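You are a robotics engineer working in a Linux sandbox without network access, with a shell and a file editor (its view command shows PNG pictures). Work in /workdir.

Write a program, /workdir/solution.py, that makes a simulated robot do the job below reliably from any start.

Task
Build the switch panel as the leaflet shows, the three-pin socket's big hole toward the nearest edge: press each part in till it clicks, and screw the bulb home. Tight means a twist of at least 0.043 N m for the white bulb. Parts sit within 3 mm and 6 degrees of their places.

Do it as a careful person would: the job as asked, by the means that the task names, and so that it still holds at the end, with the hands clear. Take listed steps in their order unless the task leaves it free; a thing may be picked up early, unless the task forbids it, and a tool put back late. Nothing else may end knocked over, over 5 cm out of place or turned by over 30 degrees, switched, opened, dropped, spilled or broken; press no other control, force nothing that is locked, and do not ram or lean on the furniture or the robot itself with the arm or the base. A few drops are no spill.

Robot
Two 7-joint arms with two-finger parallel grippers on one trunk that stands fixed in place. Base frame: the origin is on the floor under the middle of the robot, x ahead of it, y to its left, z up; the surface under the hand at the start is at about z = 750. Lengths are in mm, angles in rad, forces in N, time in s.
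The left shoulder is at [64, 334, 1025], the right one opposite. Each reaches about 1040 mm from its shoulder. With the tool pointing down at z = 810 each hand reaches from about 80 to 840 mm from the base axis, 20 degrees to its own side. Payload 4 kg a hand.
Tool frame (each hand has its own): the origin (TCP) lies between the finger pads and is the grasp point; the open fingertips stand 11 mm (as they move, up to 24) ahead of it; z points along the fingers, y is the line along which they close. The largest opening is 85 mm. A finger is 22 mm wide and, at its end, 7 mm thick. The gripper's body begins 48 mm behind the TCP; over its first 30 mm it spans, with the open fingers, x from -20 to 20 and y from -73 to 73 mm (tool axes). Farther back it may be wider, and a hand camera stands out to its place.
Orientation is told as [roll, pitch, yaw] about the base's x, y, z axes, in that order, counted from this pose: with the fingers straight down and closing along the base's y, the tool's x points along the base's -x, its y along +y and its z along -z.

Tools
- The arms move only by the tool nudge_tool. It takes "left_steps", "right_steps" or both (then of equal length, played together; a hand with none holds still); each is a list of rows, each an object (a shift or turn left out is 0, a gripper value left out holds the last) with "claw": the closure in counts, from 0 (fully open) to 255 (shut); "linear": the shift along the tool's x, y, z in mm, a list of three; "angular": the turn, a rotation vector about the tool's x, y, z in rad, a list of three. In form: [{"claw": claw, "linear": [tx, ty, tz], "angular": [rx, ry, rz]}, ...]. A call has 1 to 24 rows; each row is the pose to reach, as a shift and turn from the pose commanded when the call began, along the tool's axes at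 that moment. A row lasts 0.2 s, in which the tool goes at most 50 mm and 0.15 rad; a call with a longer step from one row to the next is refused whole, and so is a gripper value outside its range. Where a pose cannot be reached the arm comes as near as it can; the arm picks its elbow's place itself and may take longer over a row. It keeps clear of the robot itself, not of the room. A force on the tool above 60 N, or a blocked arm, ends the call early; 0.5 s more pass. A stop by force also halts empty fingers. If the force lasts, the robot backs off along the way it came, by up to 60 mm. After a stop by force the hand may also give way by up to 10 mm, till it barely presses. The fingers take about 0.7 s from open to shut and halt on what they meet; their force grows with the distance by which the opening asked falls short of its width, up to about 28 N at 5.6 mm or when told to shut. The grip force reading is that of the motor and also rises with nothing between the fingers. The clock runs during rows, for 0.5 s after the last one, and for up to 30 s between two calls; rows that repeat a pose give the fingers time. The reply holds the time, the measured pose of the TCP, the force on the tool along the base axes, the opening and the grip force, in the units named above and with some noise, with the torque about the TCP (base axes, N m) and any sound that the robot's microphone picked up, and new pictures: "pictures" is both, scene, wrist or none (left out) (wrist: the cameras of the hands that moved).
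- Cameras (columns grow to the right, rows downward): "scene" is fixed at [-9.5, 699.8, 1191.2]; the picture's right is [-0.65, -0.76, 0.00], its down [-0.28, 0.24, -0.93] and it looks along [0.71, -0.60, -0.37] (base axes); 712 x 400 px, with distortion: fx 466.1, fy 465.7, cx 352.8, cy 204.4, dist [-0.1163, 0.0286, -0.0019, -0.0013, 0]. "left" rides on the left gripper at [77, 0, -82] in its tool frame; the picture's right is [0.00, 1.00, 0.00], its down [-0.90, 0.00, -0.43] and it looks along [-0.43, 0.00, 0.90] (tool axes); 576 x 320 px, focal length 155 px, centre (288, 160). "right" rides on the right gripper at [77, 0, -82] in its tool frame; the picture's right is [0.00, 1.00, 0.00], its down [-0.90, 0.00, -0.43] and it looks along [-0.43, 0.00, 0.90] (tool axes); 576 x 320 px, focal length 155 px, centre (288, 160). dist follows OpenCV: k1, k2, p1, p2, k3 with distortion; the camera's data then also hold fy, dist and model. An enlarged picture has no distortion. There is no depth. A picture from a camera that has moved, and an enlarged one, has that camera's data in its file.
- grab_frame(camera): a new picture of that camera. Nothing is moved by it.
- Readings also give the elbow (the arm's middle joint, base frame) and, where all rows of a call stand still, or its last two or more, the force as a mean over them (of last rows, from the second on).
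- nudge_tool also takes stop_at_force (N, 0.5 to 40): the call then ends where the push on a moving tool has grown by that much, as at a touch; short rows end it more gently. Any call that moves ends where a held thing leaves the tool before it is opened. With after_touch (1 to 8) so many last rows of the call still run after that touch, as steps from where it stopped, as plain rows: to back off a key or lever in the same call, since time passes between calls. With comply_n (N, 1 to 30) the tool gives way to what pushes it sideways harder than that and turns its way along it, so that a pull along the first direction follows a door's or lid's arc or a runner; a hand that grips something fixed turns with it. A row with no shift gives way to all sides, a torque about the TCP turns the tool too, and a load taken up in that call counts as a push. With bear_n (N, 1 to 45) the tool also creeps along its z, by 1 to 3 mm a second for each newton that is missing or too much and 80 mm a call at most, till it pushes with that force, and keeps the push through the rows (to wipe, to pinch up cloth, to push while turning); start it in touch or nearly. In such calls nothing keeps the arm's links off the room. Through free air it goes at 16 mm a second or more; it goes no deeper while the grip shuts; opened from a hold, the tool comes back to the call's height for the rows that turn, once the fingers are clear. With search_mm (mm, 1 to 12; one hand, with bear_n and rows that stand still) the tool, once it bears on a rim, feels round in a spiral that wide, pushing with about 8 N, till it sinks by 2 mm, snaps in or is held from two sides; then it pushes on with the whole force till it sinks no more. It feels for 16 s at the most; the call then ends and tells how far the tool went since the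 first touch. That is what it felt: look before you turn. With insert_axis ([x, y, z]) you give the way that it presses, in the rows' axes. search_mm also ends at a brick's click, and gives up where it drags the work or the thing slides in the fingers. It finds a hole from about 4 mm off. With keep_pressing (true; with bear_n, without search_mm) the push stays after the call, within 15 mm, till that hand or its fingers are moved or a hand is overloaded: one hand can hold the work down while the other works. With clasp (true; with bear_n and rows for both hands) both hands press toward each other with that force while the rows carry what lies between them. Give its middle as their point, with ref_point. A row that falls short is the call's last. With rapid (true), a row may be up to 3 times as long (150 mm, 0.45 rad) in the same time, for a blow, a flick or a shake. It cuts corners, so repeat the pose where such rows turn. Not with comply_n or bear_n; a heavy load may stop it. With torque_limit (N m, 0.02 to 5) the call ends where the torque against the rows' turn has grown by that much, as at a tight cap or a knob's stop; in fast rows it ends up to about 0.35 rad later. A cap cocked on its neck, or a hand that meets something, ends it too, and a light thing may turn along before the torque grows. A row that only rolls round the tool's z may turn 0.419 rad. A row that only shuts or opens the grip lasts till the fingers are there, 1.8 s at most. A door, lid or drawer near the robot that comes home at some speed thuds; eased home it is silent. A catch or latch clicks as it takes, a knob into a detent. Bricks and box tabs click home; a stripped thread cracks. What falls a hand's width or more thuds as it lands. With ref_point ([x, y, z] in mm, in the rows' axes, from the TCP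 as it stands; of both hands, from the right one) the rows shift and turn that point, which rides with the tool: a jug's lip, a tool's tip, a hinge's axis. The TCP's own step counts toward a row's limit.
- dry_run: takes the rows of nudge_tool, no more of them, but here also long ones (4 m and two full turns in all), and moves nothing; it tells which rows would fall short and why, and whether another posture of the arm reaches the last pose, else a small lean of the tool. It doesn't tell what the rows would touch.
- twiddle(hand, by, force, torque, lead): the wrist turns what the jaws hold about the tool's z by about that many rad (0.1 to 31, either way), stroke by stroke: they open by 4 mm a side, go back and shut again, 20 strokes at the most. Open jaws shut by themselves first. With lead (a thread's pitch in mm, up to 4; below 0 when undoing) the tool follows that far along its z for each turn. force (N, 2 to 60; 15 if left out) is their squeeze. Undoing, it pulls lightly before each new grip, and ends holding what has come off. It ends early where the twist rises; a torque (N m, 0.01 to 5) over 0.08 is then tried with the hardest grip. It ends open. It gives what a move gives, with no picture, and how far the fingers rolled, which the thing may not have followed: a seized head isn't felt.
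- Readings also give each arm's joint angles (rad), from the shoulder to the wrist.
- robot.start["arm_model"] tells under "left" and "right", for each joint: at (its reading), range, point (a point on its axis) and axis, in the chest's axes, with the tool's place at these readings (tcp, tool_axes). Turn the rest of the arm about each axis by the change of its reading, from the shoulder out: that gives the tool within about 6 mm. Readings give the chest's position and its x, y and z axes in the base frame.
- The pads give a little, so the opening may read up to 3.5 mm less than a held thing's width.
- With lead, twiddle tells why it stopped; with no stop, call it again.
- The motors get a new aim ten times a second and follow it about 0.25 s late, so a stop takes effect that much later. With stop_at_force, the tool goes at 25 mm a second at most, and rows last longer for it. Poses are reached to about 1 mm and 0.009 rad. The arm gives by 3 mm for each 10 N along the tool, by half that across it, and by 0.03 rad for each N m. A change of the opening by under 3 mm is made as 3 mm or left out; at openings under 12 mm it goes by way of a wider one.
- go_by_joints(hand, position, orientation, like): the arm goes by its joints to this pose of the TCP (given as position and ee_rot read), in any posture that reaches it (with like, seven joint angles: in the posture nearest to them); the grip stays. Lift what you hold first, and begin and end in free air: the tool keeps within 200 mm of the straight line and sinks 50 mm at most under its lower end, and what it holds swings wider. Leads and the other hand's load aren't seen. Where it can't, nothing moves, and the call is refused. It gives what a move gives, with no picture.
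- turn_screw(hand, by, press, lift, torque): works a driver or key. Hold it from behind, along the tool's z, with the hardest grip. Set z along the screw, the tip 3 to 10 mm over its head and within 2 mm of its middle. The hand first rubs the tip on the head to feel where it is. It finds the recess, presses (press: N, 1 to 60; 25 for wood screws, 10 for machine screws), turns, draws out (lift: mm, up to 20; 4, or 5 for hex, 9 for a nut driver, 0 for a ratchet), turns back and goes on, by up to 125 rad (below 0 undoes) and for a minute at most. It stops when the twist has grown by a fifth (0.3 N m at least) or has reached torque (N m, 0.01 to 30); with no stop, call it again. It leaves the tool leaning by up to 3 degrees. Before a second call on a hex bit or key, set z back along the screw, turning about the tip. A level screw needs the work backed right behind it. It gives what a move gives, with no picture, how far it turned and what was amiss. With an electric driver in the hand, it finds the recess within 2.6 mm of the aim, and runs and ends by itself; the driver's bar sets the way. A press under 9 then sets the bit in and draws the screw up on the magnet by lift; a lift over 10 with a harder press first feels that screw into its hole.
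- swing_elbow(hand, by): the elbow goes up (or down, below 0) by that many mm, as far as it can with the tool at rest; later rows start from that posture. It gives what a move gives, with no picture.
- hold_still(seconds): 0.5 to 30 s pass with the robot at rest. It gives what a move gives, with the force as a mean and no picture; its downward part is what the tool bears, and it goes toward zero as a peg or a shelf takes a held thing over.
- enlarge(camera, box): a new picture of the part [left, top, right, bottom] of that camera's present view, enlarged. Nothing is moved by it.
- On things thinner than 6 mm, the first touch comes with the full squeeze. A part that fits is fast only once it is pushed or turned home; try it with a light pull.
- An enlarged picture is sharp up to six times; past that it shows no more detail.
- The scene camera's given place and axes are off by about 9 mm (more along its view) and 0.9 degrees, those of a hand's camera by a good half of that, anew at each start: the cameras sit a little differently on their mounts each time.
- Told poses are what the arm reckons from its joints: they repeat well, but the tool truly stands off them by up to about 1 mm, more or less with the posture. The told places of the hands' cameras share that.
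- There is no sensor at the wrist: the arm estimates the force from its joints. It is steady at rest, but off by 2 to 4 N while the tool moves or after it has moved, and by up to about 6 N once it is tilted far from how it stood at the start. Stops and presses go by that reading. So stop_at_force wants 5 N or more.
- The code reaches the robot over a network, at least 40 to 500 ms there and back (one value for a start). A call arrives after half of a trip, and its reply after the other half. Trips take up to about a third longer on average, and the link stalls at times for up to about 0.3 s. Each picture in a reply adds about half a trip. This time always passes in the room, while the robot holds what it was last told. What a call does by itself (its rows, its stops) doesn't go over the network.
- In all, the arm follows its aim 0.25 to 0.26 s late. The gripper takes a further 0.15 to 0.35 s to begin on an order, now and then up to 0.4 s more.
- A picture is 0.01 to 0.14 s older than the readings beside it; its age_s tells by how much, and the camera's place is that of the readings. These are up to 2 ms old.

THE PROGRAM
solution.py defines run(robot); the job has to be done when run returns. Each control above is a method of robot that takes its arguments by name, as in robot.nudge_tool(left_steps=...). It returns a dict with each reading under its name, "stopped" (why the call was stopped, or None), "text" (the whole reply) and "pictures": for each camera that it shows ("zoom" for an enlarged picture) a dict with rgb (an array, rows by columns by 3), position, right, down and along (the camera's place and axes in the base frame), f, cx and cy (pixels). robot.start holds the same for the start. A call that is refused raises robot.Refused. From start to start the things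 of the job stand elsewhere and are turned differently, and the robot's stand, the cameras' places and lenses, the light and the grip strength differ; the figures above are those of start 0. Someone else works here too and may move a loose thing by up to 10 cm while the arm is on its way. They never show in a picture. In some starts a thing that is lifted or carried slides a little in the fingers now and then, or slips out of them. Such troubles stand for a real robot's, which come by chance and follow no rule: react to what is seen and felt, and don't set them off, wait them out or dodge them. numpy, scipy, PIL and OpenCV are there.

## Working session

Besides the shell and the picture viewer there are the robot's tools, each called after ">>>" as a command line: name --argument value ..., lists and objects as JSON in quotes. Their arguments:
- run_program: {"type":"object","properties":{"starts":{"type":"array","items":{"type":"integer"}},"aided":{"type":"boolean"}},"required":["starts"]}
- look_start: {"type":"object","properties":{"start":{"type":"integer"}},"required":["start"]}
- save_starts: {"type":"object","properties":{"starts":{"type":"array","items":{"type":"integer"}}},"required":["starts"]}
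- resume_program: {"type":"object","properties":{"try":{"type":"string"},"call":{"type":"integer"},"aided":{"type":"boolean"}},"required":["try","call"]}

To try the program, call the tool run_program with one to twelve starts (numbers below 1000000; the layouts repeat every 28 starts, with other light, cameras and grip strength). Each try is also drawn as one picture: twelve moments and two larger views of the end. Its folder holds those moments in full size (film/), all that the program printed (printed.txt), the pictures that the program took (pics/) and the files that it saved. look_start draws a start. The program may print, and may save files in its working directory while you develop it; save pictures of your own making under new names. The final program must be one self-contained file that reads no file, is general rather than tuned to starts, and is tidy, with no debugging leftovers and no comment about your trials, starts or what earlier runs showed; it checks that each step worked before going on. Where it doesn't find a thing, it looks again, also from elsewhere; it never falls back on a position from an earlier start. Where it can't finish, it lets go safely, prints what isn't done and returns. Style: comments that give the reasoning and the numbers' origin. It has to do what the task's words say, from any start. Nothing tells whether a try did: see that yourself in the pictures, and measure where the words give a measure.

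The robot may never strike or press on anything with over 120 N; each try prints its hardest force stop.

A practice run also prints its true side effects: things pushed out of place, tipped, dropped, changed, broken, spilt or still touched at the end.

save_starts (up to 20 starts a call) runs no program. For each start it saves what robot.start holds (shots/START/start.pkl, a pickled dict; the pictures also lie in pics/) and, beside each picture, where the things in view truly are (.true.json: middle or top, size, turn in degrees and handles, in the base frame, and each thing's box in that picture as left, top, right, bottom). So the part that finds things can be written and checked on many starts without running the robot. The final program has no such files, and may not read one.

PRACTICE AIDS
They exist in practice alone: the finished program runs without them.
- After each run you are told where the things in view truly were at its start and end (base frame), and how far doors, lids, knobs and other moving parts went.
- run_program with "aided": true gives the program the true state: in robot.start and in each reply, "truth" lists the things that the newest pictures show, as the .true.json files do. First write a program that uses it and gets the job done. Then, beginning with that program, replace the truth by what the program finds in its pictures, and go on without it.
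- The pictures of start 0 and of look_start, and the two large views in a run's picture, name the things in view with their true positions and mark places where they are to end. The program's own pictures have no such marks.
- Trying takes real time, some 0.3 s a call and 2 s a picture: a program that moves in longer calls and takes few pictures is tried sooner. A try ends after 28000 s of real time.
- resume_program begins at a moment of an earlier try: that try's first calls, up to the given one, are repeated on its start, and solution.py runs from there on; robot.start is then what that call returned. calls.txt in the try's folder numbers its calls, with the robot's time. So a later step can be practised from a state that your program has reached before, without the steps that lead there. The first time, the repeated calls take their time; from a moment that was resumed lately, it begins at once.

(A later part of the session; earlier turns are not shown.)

>>> run_program --starts '[55,68,76,77,72,61,62,71,75,57]' --aided true

```text
start 55: the program ran to its end; ended at 1247 s after 578 calls; force stops 0; side effects: none; picture: runs/029_start55/film.png
truly, at the start (base frame, mm): switch panel box middle [461.0, -7.0, 777.0], turned 19.0 degrees; white switch middle [650.0, 199.0, 762.0], turned -12.0 degrees; white switch middle [711.0, 155.0, 762.0], turned 152.0 degrees; white switch middle [787.0, 249.0, 762.0], turned -109.0 degrees; white switch middle [728.0, 39.0, 762.0], turned 1.0 degrees; white switch middle [543.0, 265.0, 762.0], turned 27.0 degrees; white switch middle [522.0, 349.0, 762.0], turned 75.0 degrees; porcelain fuse middle [443.0, 256.0, 762.0], turned -122.0 degrees; porcelain fuse middle [675.0, 335.0, 762.0],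 turned 163.0 degrees; porcelain fuse middle [565.0, 176.0, 762.0], turned 112.0 degrees; red indicator middle [451.0, -213.0, 762.0], turned 5.0 degrees; two-pin socket middle [587.0, -474.0, 762.0], turned 109.0 degrees; three-pin socket middle [297.0, -212.0, 762.0], turned 33.0 degrees; fan regulator middle [494.0, -319.0, 767.0], turned 130.0 degrees; batten holder middle [713.0, -464.0, 772.0], turned -43.0 degrees; blue knob middle [500.0, -202.0, 758.0], turned -84.0 degrees
truly, at the end (base frame, mm): switch panel box middle [460.0, -6.0, 777.0], turned 18.0 degrees; white switch middle [338.0, -96.0, 791.0], turned 18.0 degrees; white switch middle [375.0, -83.0, 791.0], turned 18.0 degrees; white switch middle [451.0, -58.0, 791.0], turned 19.0 degrees; white switch middle [413.0, -70.0, 791.0], turned 18.0 degrees; white switch middle [489.0, -45.0, 791.0], turned -162.0 degrees; white switch middle [527.0, -32.0, 791.0], turned 18.0 degrees; porcelain fuse middle [389.0, 14.0, 811.0], turned 18.0 degrees; porcelain fuse middle [349.0, 1.0, 811.0], turned 19.0 degrees; porcelain fuse middle [309.0, -12.0, 811.0], turned 19.0 degrees; red indicator middle [565.0, -20.0, 790.0], turned -162.0 degrees; two-pin socket middle [608.0, -5.0, 788.0], turned -162.0 degrees; three-pin socket middle [438.0, 31.0, 788.0], turned 18.0 degrees; fan regulator middle [496.0, 50.0, 794.0], turned 18.0 degrees; batten holder middle [567.0, 74.0, 802.0], turned -73.0 degrees; blue knob middle [496.0, 50.0, 809.0], turned -65.0 degrees
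................................................................................................................................................................................................................................................................................................................................................................................................................................................................................................................................................................................................................................................................................................................................................................................................................................................................................................................................................................................................................................................................................................................................................................................................................................................................................................................................................................................................................................................................................................................................................................................................................................................................................................................................................................................................................................................................................................................................................................................................................................................................................................................................................................................................................................................................................................................................................................................................................................................................................................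...................................................................................................

start 68: the program ran to its end; ended at 1642 s after 701 calls; force stops 0; side effects: none; picture: runs/029_start68/film.png
truly, at the start (base frame, mm): switch panel box middle [629.0, -37.0, 777.0], turned -81.0 degrees; white switch middle [422.0, 153.0, 762.0], turned 34.0 degrees; white switch middle [669.0, 377.0, 762.0], turned 109.0 degrees; white switch middle [718.0, 208.0, 762.0], turned 102.0 degrees; white switch middle [498.0, 223.0, 762.0], turned 16.0 degrees; white switch middle [465.0, 25.0, 762.0], turned 60.0 degrees; white switch middle [355.0, 262.0, 762.0], turned -180.0 degrees; porcelain fuse middle [679.0, 276.0, 762.0], turned 73.0 degrees; porcelain fuse middle [579.0, 334.0, 762.0], turned -62.0 degrees; porcelain fuse middle [775.0, 405.0, 762.0], turned 76.0 degrees; red indicator middle [709.0, -462.0, 762.0], turned -9.0 degrees; two-pin socket middle [597.0, -389.0, 762.0], turned -96.0 degrees; three-pin socket middle [386.0, -248.0, 762.0], turned -142.0 degrees; fan regulator middle [793.0, -264.0, 767.0], turned 172.0 degrees; batten holder middle [373.0, -417.0, 772.0], turned -49.0 degrees; blue knob middle [308.0, -254.0, 758.0], turned 71.0 degrees
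truly, at the end (base frame, mm): switch panel box middle [626.0, -36.0, 777.0], turned -80.0 degrees; white switch middle [591.0, -98.0, 791.0], turned 100.0 degrees; white switch middle [584.0, -58.0, 791.0], turned 100.0 degrees; white switch middle [577.0, -19.0, 791.0], turned -80.0 degrees; white switch middle [563.0, 60.0, 791.0], turned -80.0 degrees; white switch middle [570.0, 21.0, 791.0], turned -80.0 degrees; white switch middle [557.0, 99.0, 791.0], turned 100.0 degrees; porcelain fuse middle [650.0, 74.0, 811.0], turned -80.0 degrees; porcelain fuse middle [643.0, 115.0, 811.0], turned 100.0 degrees; porcelain fuse middle [657.0, 32.0, 811.0], turned 100.0 degrees; red indicator middle [597.0, -137.0, 790.0], turned 100.0 degrees; two-pin socket middle [605.0, -182.0, 788.0], turned 100.0 degrees; three-pin socket middle [666.0, -19.0, 788.0], turned -81.0 degrees; fan regulator middle [676.0, -80.0, 794.0], turned -80.0 degrees; batten holder middle [689.0, -153.0, 802.0], turned 10.0 degrees; blue knob middle [676.0, -80.0, 809.0], turned -174.0 degrees
...............................................................................................................................................................................................................................................................................................................................................................................................................................................................................................................................................................................................................................................................................................................................................................................................................................................................................................................................................................................................................................................................................................................................................................................................................................................................................................................................................................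....................................................................................................................................................................................................................................................................................................................................................................................................................................................................................................................................................................................................................................................................................................................................................................................................................................................................................................................................................................................................................................................................................................................................................................................................................................

start 76: the program ran to its end; ended at 1256 s after 554 calls; force stops 0; side effects: none; picture: runs/029_start76/film.png
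truly, at the start (base frame, mm): switch panel box middle [648.0, 10.0, 777.0], turned -90.0 degrees; white switch middle [689.0, 425.0, 762.0], turned -150.0 degrees; white switch middle [413.0, 345.0, 762.0], turned -70.0 degrees; white switch middle [559.0, 323.0, 762.0], turned -16.0 degrees; white switch middle [485.0, 250.0, 762.0], turned 170.0 degrees; white switch middle [751.0, 269.0, 762.0], turned 145.0 degrees; white switch middle [582.0, 239.0, 762.0], turned 77.0 degrees; porcelain fuse middle [389.0, 176.0, 762.0], turned 97.0 degrees; porcelain fuse middle [660.0, 311.0, 762.0], turned -168.0 degrees; porcelain fuse middle [488.0, 429.0, 762.0], turned -122.0 degrees; red indicator middle [782.0, -22.0, 762.0], turned -17.0 degrees; two-pin socket middle [444.0, -150.0, 762.0], turned 96.0 degrees; three-pin socket middle [916.0, -279.0, 762.0], turned -35.0 degrees; fan regulator middle [482.0, 45.0, 767.0], turned -105.0 degrees; batten holder middle [595.0, -273.0, 772.0], turned -15.0 degrees; blue knob middle [480.0, -202.0, 758.0], turned -70.0 degrees
truly, at the end (base frame, mm): switch panel box middle [646.0, 10.0, 777.0], turned -90.0 degrees; white switch middle [600.0, -45.0, 791.0], turned 90.0 degrees; white switch middle [599.0, 155.0, 791.0], turned 90.0 degrees; white switch middle [600.0, 35.0, 791.0], turned -90.0 degrees; white switch middle [600.0, -5.0, 791.0], turned 90.0 degrees; white switch middle [600.0, 115.0, 791.0], turned -90.0 degrees; white switch middle [600.0, 75.0, 791.0], turned -90.0 degrees; porcelain fuse middle [687.0, 72.0, 811.0], turned 89.0 degrees; porcelain fuse middle [687.0, 114.0, 811.0], turned 91.0 degrees; porcelain fuse middle [687.0, 156.0, 811.0], turned 91.0 degrees; red indicator middle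 [600.0, -85.0, 790.0], turned 90.0 degrees; two-pin socket middle [600.0, -130.0, 788.0], turned -90.0 degrees; three-pin socket middle [688.0, 20.0, 788.0], turned -90.0 degrees; fan regulator middle [688.0, -42.0, 794.0], turned -90.0 degrees; batten holder middle [688.0, -116.0, 802.0], turned -89.0 degrees; blue knob middle [688.0, -42.0, 809.0], turned -160.0 degrees
........................................................................................................................................................................................................................................................................................................................................................................................................................................................................................................................................................................................................................................................................................................................................................................................................................................................................................................................................................................................................................................................................................................................................................................................................................................................................................................................................................................................................................................................................................................................................................................................................................................................................................................................................................................................................................................................................................................................................................................................................................................................................................................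...........................................................................................................................................................................................................................................................................................................................................................................................................................................................................................

start 77: the program ran to its end; ended at 1231 s after 598 calls; force stops 0; side effects: none; picture: runs/029_start77/film.png
truly, at the start (base frame, mm): switch panel box middle [598.0, 10.0, 777.0], turned -90.0 degrees; white switch middle [416.0, -52.0, 762.0], turned -34.0 degrees; white switch middle [735.0, 104.0, 762.0], turned -30.0 degrees; white switch middle [604.0, 332.0, 762.0], turned -112.0 degrees; white switch middle [703.0, 386.0, 762.0], turned 65.0 degrees; white switch middle [550.0, 251.0, 762.0], turned -30.0 degrees; white switch middle [641.0, 257.0, 762.0], turned 32.0 degrees; porcelain fuse middle [717.0, 251.0, 762.0], turned -178.0 degrees; porcelain fuse middle [404.0, 161.0, 762.0], turned -124.0 degrees; porcelain fuse middle [319.0, 256.0, 762.0], turned -81.0 degrees; red indicator middle [732.0, -113.0, 762.0], turned 19.0 degrees; two-pin socket middle [561.0, -378.0, 762.0], turned 99.0 degrees; three-pin socket middle [863.0, -261.0, 762.0], turned 146.0 degrees; fan regulator middle [482.0, -379.0, 767.0], turned -105.0 degrees; batten holder middle [316.0, -241.0, 772.0], turned 42.0 degrees; blue knob middle [518.0, -293.0, 758.0], turned -10.0 degrees
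truly, at the end (base frame, mm): switch panel box middle [596.0, 10.0, 777.0], turned -90.0 degrees; white switch middle [551.0, 75.0, 791.0], turned -90.0 degrees; white switch middle [551.0, 115.0, 791.0], turned -90.0 degrees; white switch middle [551.0, -5.0, 791.0], turned 90.0 degrees; white switch middle [551.0, 155.0, 791.0], turned 90.0 degrees; white switch middle [551.0, 35.0, 791.0], turned -90.0 degrees; white switch middle [551.0, -45.0, 791.0], turned 90.0 degrees; porcelain fuse middle [638.0, 72.0, 811.0], turned 90.0 degrees; porcelain fuse middle [638.0, 114.0, 811.0], turned 90.0 degrees; porcelain fuse middle [638.0, 156.0, 811.0], turned 90.0 degrees; red indicator middle [551.0, -85.0, 790.0], turned -90.0 degrees; two-pin socket middle [550.0, -130.0, 788.0], turned -90.0 degrees; three-pin socket middle [638.0, 20.0, 788.0], turned -90.0 degrees; fan regulator middle [638.0, -42.0, 794.0], turned 90.0 degrees; batten holder middle [638.0, -116.0, 802.0], turned -91.0 degrees; blue knob middle [638.0, -42.0, 809.0], turned -101.0 degrees
.......................................................................................................................................................................................................................................................................................................................................................................................................................................................................................................................................................................................................................................................................................................................................................................................................................................................................................................................................................................................................................................................................................................................................................................................................................................................................................................................................................................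............................................................................................................................................................................................................................................................................................................................................................................................................................................................................................................................................................................................................................................................................................................................................................................................................................................................................................................................................................................................................................................................................................................................................................................................................................

start 72: the program ran to its end; ended at 1603 s after 615 calls; force stops 0; side effects: none; picture: runs/029_start72/film.png
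truly, at the start (base frame, mm): switch panel box middle [506.0, 75.0, 777.0], turned -172.0 degrees; white switch middle [573.0, 237.0, 762.0], turned -120.0 degrees; white switch middle [539.0, 463.0, 762.0], turned -107.0 degrees; white switch middle [304.0, 316.0, 762.0], turned -146.0 degrees; white switch middle [739.0, 156.0, 762.0], turned -155.0 degrees; white switch middle [759.0, 430.0, 762.0], turned -121.0 degrees; white switch middle [794.0, 278.0, 762.0], turned -111.0 degrees; porcelain fuse middle [383.0, 236.0, 762.0], turned 102.0 degrees; porcelain fuse middle [668.0, 264.0, 762.0], turned 83.0 degrees; porcelain fuse middle [609.0, 387.0, 762.0], turned -149.0 degrees; red indicator middle [609.0, -172.0, 762.0], turned 85.0 degrees; two-pin socket middle [332.0, -263.0, 762.0], turned 91.0 degrees; three-pin socket middle [530.0, -128.0, 762.0], turned 21.0 degrees; fan regulator middle [415.0, -116.0, 767.0], turned -166.0 degrees; batten holder middle [603.0, -414.0, 772.0], turned 12.0 degrees; blue knob middle [687.0, -91.0, 758.0], turned -51.0 degrees
truly, at the end (base frame, mm): switch panel box middle [505.0, 76.0, 777.0], turned -172.0 degrees; white switch middle [484.0, 119.0, 791.0], turned -171.0 degrees; white switch middle [643.0, 141.0, 791.0], turned -172.0 degrees; white switch middle [445.0, 114.0, 791.0], turned -172.0 degrees; white switch middle [524.0, 125.0, 791.0], turned -172.0 degrees; white switch middle [563.0, 130.0, 791.0], turned -172.0 degrees; white switch middle [603.0, 136.0, 791.0], turned -172.0 degrees; porcelain fuse middle [573.0, 43.0, 811.0], turned -172.0 degrees; porcelain fuse middle [614.0, 49.0, 811.0], turned -172.0 degrees; porcelain fuse middle [656.0, 54.0, 811.0], turned -172.0 degrees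; red indicator middle [405.0, 109.0, 790.0], turned 8.0 degrees; two-pin socket middle [360.0, 102.0, 788.0], turned -172.0 degrees; three-pin socket middle [521.0, 36.0, 788.0], turned -172.0 degrees; fan regulator middle [460.0, 27.0, 794.0], turned -172.0 degrees; batten holder middle [386.0, 17.0, 802.0], turned -171.0 degrees; blue knob middle [460.0, 27.0, 809.0], turned 137.0 degrees
.....................................................................................................................................................................................................................................................................................................................................................................................................................................................................................................................................................................................................................................................................................................................................................................................................................................................................................................................................................................................................................................................................................................................................................................................................................................................................................................................................................................................................................................................................................................................................................................................................................................................................................................................................................................................................................................................................................................................................................................................................................................................................................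..............................................................................................................................................................................................................................................................................................................................................................................................................................................................................................................

start 61: the program ran to its end; ended at 1453 s after 649 calls; force stops 1, the hardest at 60 N; side effects: none; picture: runs/029_start61/film.png
truly, at the start (base frame, mm): switch panel box middle [648.0, 60.0, 777.0], turned -90.0 degrees; white switch middle [599.0, 279.0, 762.0], turned -158.0 degrees; white switch middle [546.0, 367.0, 762.0], turned -54.0 degrees; white switch middle [690.0, 425.0, 762.0], turned -109.0 degrees; white switch middle [862.0, 360.0, 762.0], turned 146.0 degrees; white switch middle [521.0, 460.0, 762.0], turned 135.0 degrees; white switch middle [782.0, 198.0, 762.0], turned -26.0 degrees; porcelain fuse middle [508.0, 209.0, 762.0], turned 111.0 degrees; porcelain fuse middle [408.0, 361.0, 762.0], turned 36.0 degrees; porcelain fuse middle [695.0, 317.0, 762.0], turned -64.0 degrees; red indicator middle [732.0, -369.0, 762.0], turned -57.0 degrees; two-pin socket middle [673.0, -255.0, 762.0], turned 170.0 degrees; three-pin socket middle [512.0, 8.0, 762.0], turned 5.0 degrees; fan regulator middle [876.0, -267.0, 767.0], turned -178.0 degrees; batten holder middle [468.0, -225.0, 772.0], turned 124.0 degrees; blue knob middle [782.0, 47.0, 758.0], turned 133.0 degrees
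truly, at the end (base frame, mm): switch panel box middle [647.0, 60.0, 777.0], turned -90.0 degrees; white switch middle [602.0, 5.0, 791.0], turned 90.0 degrees; white switch middle [602.0, 45.0, 791.0], turned 90.0 degrees; white switch middle [601.0, 125.0, 791.0], turned -90.0 degrees; white switch middle [601.0, 165.0, 791.0], turned -90.0 degrees; white switch middle [601.0, 205.0, 791.0], turned 90.0 degrees; white switch middle [602.0, 85.0, 791.0], turned -90.0 degrees; porcelain fuse middle [689.0, 164.0, 811.0], turned 90.0 degrees; porcelain fuse middle [689.0, 206.0, 811.0], turned -90.0 degrees; porcelain fuse middle [689.0, 122.0, 811.0], turned 90.0 degrees; red indicator middle [602.0, -35.0, 790.0], turned -90.0 degrees; two-pin socket middle [602.0, -80.0, 788.0], turned -90.0 degrees; three-pin socket middle [689.0, 70.0, 788.0], turned -90.0 degrees; fan regulator middle [690.0, 8.0, 794.0], turned -90.0 degrees; batten holder middle [690.0, -66.0, 802.0], turned 0.0 degrees; blue knob middle [690.0, 8.0, 809.0], turned 59.0 degrees
...............................................................................................................................................................................................................................................................................................................................................................................................................................................................................................................................................................................................................................................................................................................................................................................................................................................................................................................................................................................................................................................................................................................................................................................................................................................................................................................................................................................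....................................................................................................................................................................................................................................................................................................................................................................................................................................................................................................................................................................................................................................................................................................................................................................................................................................................................................................................................................................................................................................................................................................................................................................................................................

start 62: the program ran to its end; ended at 1170 s after 543 calls; force stops 0; side effects: none; picture: runs/029_start62/film.png
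truly, at the start (base frame, mm): switch panel box middle [588.0, 51.0, 777.0], turned -91.0 degrees; white switch middle [393.0, 94.0, 762.0], turned -171.0 degrees; white switch middle [671.0, 366.0, 762.0], turned 177.0 degrees; white switch middle [439.0, 181.0, 762.0], turned 76.0 degrees; white switch middle [741.0, -11.0, 762.0], turned 1.0 degrees; white switch middle [730.0, 183.0, 762.0], turned -153.0 degrees; white switch middle [556.0, 460.0, 762.0], turned -102.0 degrees; porcelain fuse middle [704.0, 282.0, 762.0], turned 155.0 degrees; porcelain fuse middle [603.0, 362.0, 762.0], turned 77.0 degrees; porcelain fuse middle [557.0, 280.0, 762.0], turned 93.0 degrees; red indicator middle [751.0, -302.0, 762.0], turned 153.0 degrees; two-pin socket middle [753.0, -99.0, 762.0], turned 47.0 degrees; three-pin socket middle [416.0, -320.0, 762.0], turned 4.0 degrees; fan regulator middle [578.0, -188.0, 767.0], turned 74.0 degrees; batten holder middle [675.0, -383.0, 772.0], turned -153.0 degrees; blue knob middle [461.0, 91.0, 758.0], turned 104.0 degrees
truly, at the end (base frame, mm): switch panel box middle [588.0, 52.0, 777.0], turned -91.0 degrees; white switch middle [543.0, 78.0, 791.0], turned -91.0 degrees; white switch middle [544.0, 118.0, 791.0], turned -91.0 degrees; white switch middle [545.0, 198.0, 791.0], turned 89.0 degrees; white switch middle [542.0, 38.0, 791.0], turned -91.0 degrees; white switch middle [544.0, 158.0, 791.0], turned -91.0 degrees; white switch middle [542.0, -2.0, 791.0], turned 89.0 degrees; porcelain fuse middle [632.0, 155.0, 811.0], turned 89.0 degrees; porcelain fuse middle [631.0, 113.0, 811.0], turned 88.0 degrees; porcelain fuse middle [633.0, 197.0, 811.0], turned 89.0 degrees; red indicator middle [541.0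, -42.0, 790.0], turned -91.0 degrees; two-pin socket middle [540.0, -87.0, 788.0], turned -91.0 degrees; three-pin socket middle [630.0, 61.0, 788.0], turned -91.0 degrees; fan regulator middle [629.0, -1.0, 794.0], turned -91.0 degrees; batten holder middle [628.0, -75.0, 802.0], turned -1.0 degrees; blue knob middle [629.0, -1.0, 809.0], turned 13.0 degrees
.....................................................................................................................................................................................................................................................................................................................................................................................................................................................................................................................................................................................................................................................................................................................................................................................................................................................................................................................................................................................................................................................................................................................................................................................................................................................................................................................................................................................................................................................................................................................................................................................................................................................................................................................................................................................................................................................................................................................................................................................................................................................................................................................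..............................................................................................................................................................................................................................................................................................................................................................................................................................................................................

start 71: the program ran to its end; ended at 1388 s after 605 calls; force stops 0; side effects: none; picture: runs/029_start71/film.png
truly, at the start (base frame, mm): switch panel box middle [598.0, 10.0, 777.0], turned -90.0 degrees; white switch middle [402.0, -13.0, 762.0], turned -4.0 degrees; white switch middle [407.0, 345.0, 762.0], turned -10.0 degrees; white switch middle [759.0, 433.0, 762.0], turned -98.0 degrees; white switch middle [745.0, 218.0, 762.0], turned 161.0 degrees; white switch middle [686.0, 309.0, 762.0], turned 1.0 degrees; white switch middle [444.0, 66.0, 762.0], turned 55.0 degrees; porcelain fuse middle [510.0, 310.0, 762.0], turned 166.0 degrees; porcelain fuse middle [597.0, 275.0, 762.0], turned -113.0 degrees; porcelain fuse middle [747.0, 45.0, 762.0], turned 143.0 degrees; red indicator middle [599.0, -410.0, 762.0], turned 145.0 degrees; two-pin socket middle [585.0, -334.0, 762.0], turned -167.0 degrees; three-pin socket middle [501.0, -337.0, 762.0], turned -31.0 degrees; fan regulator middle [587.0, -255.0, 767.0], turned 73.0 degrees; batten holder middle [312.0, -64.0, 772.0], turned -142.0 degrees; blue knob middle [310.0, -302.0, 758.0], turned 169.0 degrees
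truly, at the end (base frame, mm): switch panel box middle [597.0, 9.0, 777.0], turned -90.0 degrees; white switch middle [551.0, -46.0, 791.0], turned 90.0 degrees; white switch middle [552.0, 34.0, 791.0], turned -90.0 degrees; white switch middle [552.0, 114.0, 791.0], turned -90.0 degrees; white switch middle [552.0, 74.0, 791.0], turned -90.0 degrees; white switch middle [552.0, 154.0, 791.0], turned 90.0 degrees; white switch middle [552.0, -6.0, 791.0], turned 90.0 degrees; porcelain fuse middle [640.0, 113.0, 811.0], turned 90.0 degrees; porcelain fuse middle [640.0, 155.0, 811.0], turned 90.0 degrees; porcelain fuse middle [640.0, 71.0, 811.0], turned 90.0 degrees; red indicator middle [551.0, -86.0, 790.0], turned -90.0 degrees; two-pin socket middle [551.0, -131.0, 788.0], turned 90.0 degrees; three-pin socket middle [639.0, 19.0, 788.0], turned -90.0 degrees; fan regulator middle [639.0, -43.0, 794.0], turned -90.0 degrees; batten holder middle [639.0, -117.0, 802.0], turned 0.0 degrees; blue knob middle [639.0, -43.0, 809.0], turned 78.0 degrees
............................................................................................................................................................................................................................................................................................................................................................................................................................................................................................................................................................................................................................................................................................................................................................................................................................................................................................................................................................................................................................................................................................................................................................................................................................................................................................................................................................................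.......................................................................................................................................................................................................................................................................................................................................................................................................................................................................................................................................................................................................................................................................................................................................................................................................................................................................................................................................................................................................................................................................................................................................................................................................................

start 75: the program ran to its end; ended at 1300 s after 563 calls; force stops 0; side effects: none; picture: runs/029_start75/film.png
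truly, at the start (base frame, mm): switch panel box middle [484.0, -16.0, 777.0], turned 74.0 degrees; white switch middle [717.0, -45.0, 762.0], turned 40.0 degrees; white switch middle [694.0, 309.0, 762.0], turned -153.0 degrees; white switch middle [659.0, 421.0, 762.0], turned 79.0 degrees; white switch middle [886.0, 283.0, 762.0], turned 142.0 degrees; white switch middle [682.0, 127.0, 762.0], turned -78.0 degrees; white switch middle [517.0, 325.0, 762.0], turned -47.0 degrees; porcelain fuse middle [683.0, 36.0, 762.0], turned -141.0 degrees; porcelain fuse middle [537.0, 223.0, 762.0], turned 152.0 degrees; porcelain fuse middle [784.0, 150.0, 762.0], turned -147.0 degrees; red indicator middle [821.0, -350.0, 762.0], turned -32.0 degrees; two-pin socket middle [409.0, -379.0, 762.0], turned 13.0 degrees; three-pin socket middle [636.0, -338.0, 762.0], turned 38.0 degrees; fan regulator middle [690.0, -153.0, 767.0], turned -155.0 degrees; batten holder middle [929.0, -410.0, 772.0], turned 23.0 degrees; blue knob middle [521.0, -272.0, 758.0], turned 140.0 degrees
truly, at the end (base frame, mm): switch panel box middle [484.0, -16.0, 777.0], turned 74.0 degrees; white switch middle [543.0, 24.0, 791.0], turned 74.0 degrees; white switch middle [488.0, -168.0, 791.0], turned 74.0 degrees; white switch middle [510.0, -91.0, 791.0], turned 74.0 degrees; white switch middle [499.0, -129.0, 791.0], turned 74.0 degrees; white switch middle [521.0, -53.0, 791.0], turned 74.0 degrees; white switch middle [532.0, -14.0, 791.0], turned 74.0 degrees; porcelain fuse middle [426.0, -64.0, 811.0], turned 74.0 degrees; porcelain fuse middle [403.0, -145.0, 811.0], turned 74.0 degrees; porcelain fuse middle [415.0, -105.0, 811.0], turned 74.0 degrees; red indicator middle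 [554.0, 63.0, 790.0], turned -106.0 degrees; two-pin socket middle [566.0, 106.0, 788.0], turned 74.0 degrees; three-pin socket middle [440.0, -14.0, 788.0], turned 74.0 degrees; fan regulator middle [457.0, 46.0, 794.0], turned -106.0 degrees; batten holder middle [478.0, 117.0, 802.0], turned 165.0 degrees; blue knob middle [457.0, 46.0, 809.0], turned -149.0 degrees
...........................................................................................................................................................................................................................................................................................................................................................................................................................................................................................................................................................................................................................................................................................................................................................................................................................................................................................................................................................................................................................................................................................................................................................................................................................................................................................................................................................................................................................................................................................................................................................................................................................................................................................................................................................................................................................................................................................................................................................................................................................................................................................................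........................................................................................................................................................................................................................................................................................................................................................................................................................................................................................

start 57: the program ran to its end; ended at 1245 s after 628 calls; force stops 0; side effects: none; picture: runs/029_start57/film.png
truly, at the start (base frame, mm): switch panel box middle [598.0, -40.0, 777.0], turned -90.0 degrees; white switch middle [424.0, -47.0, 762.0], turned -159.0 degrees; white switch middle [734.0, 167.0, 762.0], turned -107.0 degrees; white switch middle [392.0, 50.0, 762.0], turned -80.0 degrees; white switch middle [569.0, 202.0, 762.0], turned 48.0 degrees; white switch middle [580.0, 309.0, 762.0], turned 176.0 degrees; white switch middle [511.0, 338.0, 762.0], turned 96.0 degrees; porcelain fuse middle [742.0, 9.0, 762.0], turned 42.0 degrees; porcelain fuse middle [839.0, 263.0, 762.0], turned -38.0 degrees; porcelain fuse middle [737.0, 254.0, 762.0], turned -43.0 degrees; red indicator middle [412.0, -245.0, 762.0], turned -108.0 degrees; two-pin socket middle [461.0, -168.0, 762.0], turned -80.0 degrees; three-pin socket middle [363.0, -369.0, 762.0], turned -137.0 degrees; fan regulator middle [738.0, -153.0, 767.0], turned -120.0 degrees; batten holder middle [452.0, -331.0, 772.0], turned -96.0 degrees; blue knob middle [573.0, -339.0, 758.0], turned -28.0 degrees
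truly, at the end (base frame, mm): switch panel box middle [596.0, -40.0, 777.0], turned -89.0 degrees; white switch middle [550.0, 24.0, 791.0], turned -89.0 degrees; white switch middle [550.0, -16.0, 791.0], turned -89.0 degrees; white switch middle [551.0, -56.0, 791.0], turned 90.0 degrees; white switch middle [551.0, -96.0, 791.0], turned 91.0 degrees; white switch middle [549.0, 104.0, 791.0], turned 91.0 degrees; white switch middle [549.0, 64.0, 791.0], turned 91.0 degrees; porcelain fuse middle [637.0, 22.0, 811.0], turned 91.0 degrees; porcelain fuse middle [637.0, 64.0, 811.0], turned 91.0 degrees; porcelain fuse middle [636.0, 106.0, 812.0], turned 91.0 degrees; red indicator middle [552.0, -136.0, 791.0], turned -89.0 degrees; two-pin socket middle [552.0, -181.0, 788.0], turned -89.0 degrees; three-pin socket middle [638.0, -30.0, 788.0], turned -89.0 degrees; fan regulator middle [639.0, -92.0, 794.0], turned -89.0 degrees; batten holder middle [640.0, -166.0, 802.0], turned 90.0 degrees; blue knob middle [639.0, -92.0, 809.0], turned -118.0 degrees
.....................................................................................................................................................................................................................................................................................................................................................................................................................................................................................................................................................................................................................................................................................................................................................................................................................................................................................................................................................................................................................................................................................................................................................................................................................................................................................................................................................................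..............................................................................................................................................................................................................................................................................................................................................................................................................................................................................................................................................................................................................................................................................................................................................................................................................................................................................................................................................................................................................................................................................................................................................................................................................................
```

```bash
cd /workdir && ls && ls runs | tail -15 && cat dev/sm.sh && sh dev/sm.sh 029 14
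```

```text
dev
pics
runs
shots
solution.py
src
start0
view
027_start44
027_start48
027_start49
027_start51
028_start40
029_start55
029_start57
029_start61
029_start62
029_start68
029_start71
029_start72
029_start75
029_start76
029_start77
for d in runs/$1_*; do echo "== $d: presses $(grep -c 'pressed' $d/printed.txt)/$(grep -cE 'bear #[0-9]* 30' $d/printed.txt)/$(grep -cE 'bear #[0-9]* 40' $d/printed.txt) search $(grep -c 'since the first touch' $d/printed.txt) askew $(grep -c ' askew ' $d/printed.txt) thud $(grep -c 'thud' $d/printed.txt) $(grep -E 'Not done|built|Error' $d/printed.txt | cut -c1-50)"; grep -E "Looking again|DRAG|HARDEST|NEW \[\(|missing \['|passed its limit|go_by" $d/printed.txt | sed 's/ low .*//; s/stopped in row.*force on the tool//; s/(the readings.*//; s/Looking again/LA/' | cut -c1-130 | uniq -c | sed 's/^ *1 //' | head -${2:-8}; done
== runs/029_start55: presses 10/0/0 search 12 askew 0 thud 0 The panel is built.
LA: the left arm was stopped on its way: stopped in row 4 (left hand): the held thing left the tool; the commanded pose is now the
  NEW [('white switch', [502.0, 294.0, 762.0], 0.19)]
      #441 go_by_joints 
== runs/029_start57: presses 9/0/0 search 13 askew 0 thud 0 The panel is built.
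LA: the fuse isn't in the fingers
  NEW [('fuse', [800.0, 300.0, 764.0], -0.26)]
LA: the fingers met something over the fuse
== runs/029_start61: presses 13/2/2 search 12 askew 0 thud 0 The panel is built.
LA: the left arm was stopped on its way: stopped in row 5 (left hand): the held thing left the tool; the commanded pose is now the
  NEW [('fuse', [652.0, 285.0, 762.0], 0.0)]
LA: the fan regulator doesn't come up
  NEW [('fan regulator', [881.0, -265.0, 766.0], 1.0)]
      #463 nudge_tool heard: snap /  passed its limit at 60 N 
      #463 HARDEST 60
== runs/029_start62: presses 11/0/0 search 12 askew 0 thud 0 The panel is built.
== runs/029_start68: presses 9/0/0 search 12 askew 0 thud 0 The panel is built.
  t=875 #391 DRAG red indicator right [ 706.2 -462.6  761.8] 9 [40.  0.  0.]
LA: the red indicator isn't where it was seen
  NEW [('red indicator', [707.0, -463.0, 762.0], 0.19)]
  t=966 #443 DRAG red indicator right [ 706.6 -462.8  761.8] 9 [40.  0.  0.]
LA: the red indicator isn't where it was seen
  NEW [('red indicator', [712.0, -463.0, 762.0], 0.19)]
  t=1072 #496 DRAG red indicator right [ 712.4 -462.6  761.8] 9 [40.  0.  0.]
LA: the red indicator isn't where it was seen
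  NEW [('red indicator', [713.0, -463.0, 762.0], 0.19)]
  t=1179 #549 DRAG red indicator right [ 712.6 -462.7  761.8] 9v [37.6 13.7  0. ]
== runs/029_start71: presses 9/0/0 search 13 askew 1 thud 0 The panel is built.
LA: the white switch isn't where it was seen
  NEW [('white switch', [442.0, -83.0, 762.0], 0.19)]
      #545 go_by_joints 
== runs/029_start72: presses 9/0/0 search 10 askew 0 thud 0 The panel is built.
      #167 go_by_joints 
      #325 go_by_joints 
      #368 go_by_joints 
LA: the two-pin socket isn't in the fingers
  NEW [('two-pin socket', [346.0, -210.0, 766.0], 1.0)]
== runs/029_start75: presses 9/0/0 search 12 askew 0 thud 0 The panel is built.
      #149 go_by_joints 
LA: the fan regulator isn't where it was seen
  NEW [('bulb', [597.0, -386.0, 762.0], 0.21), ('fan regulator', [641.0, -141.0, 766.0], 1.0)]
== runs/029_start76: presses 10/1/1 search 12 askew 0 thud 0 The panel is built.
  t=309 #143 DRAG three-pin socket right [ 916.8 -278.8  766.2] 39 [-37.6 -13.7   0. ]
== runs/029_start77: presses 10/0/0 search 11 askew 0 thud 0 The panel is built.
  t=888 #462 DRAG green plug right [ 821.5 -346.1  758.9] 19 [-91.9 -77.1   0. ]
LA: the green plug isn't where it was seen
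  NEW [('green plug', [809.0, -359.0, 759.0], -0.0)]
```

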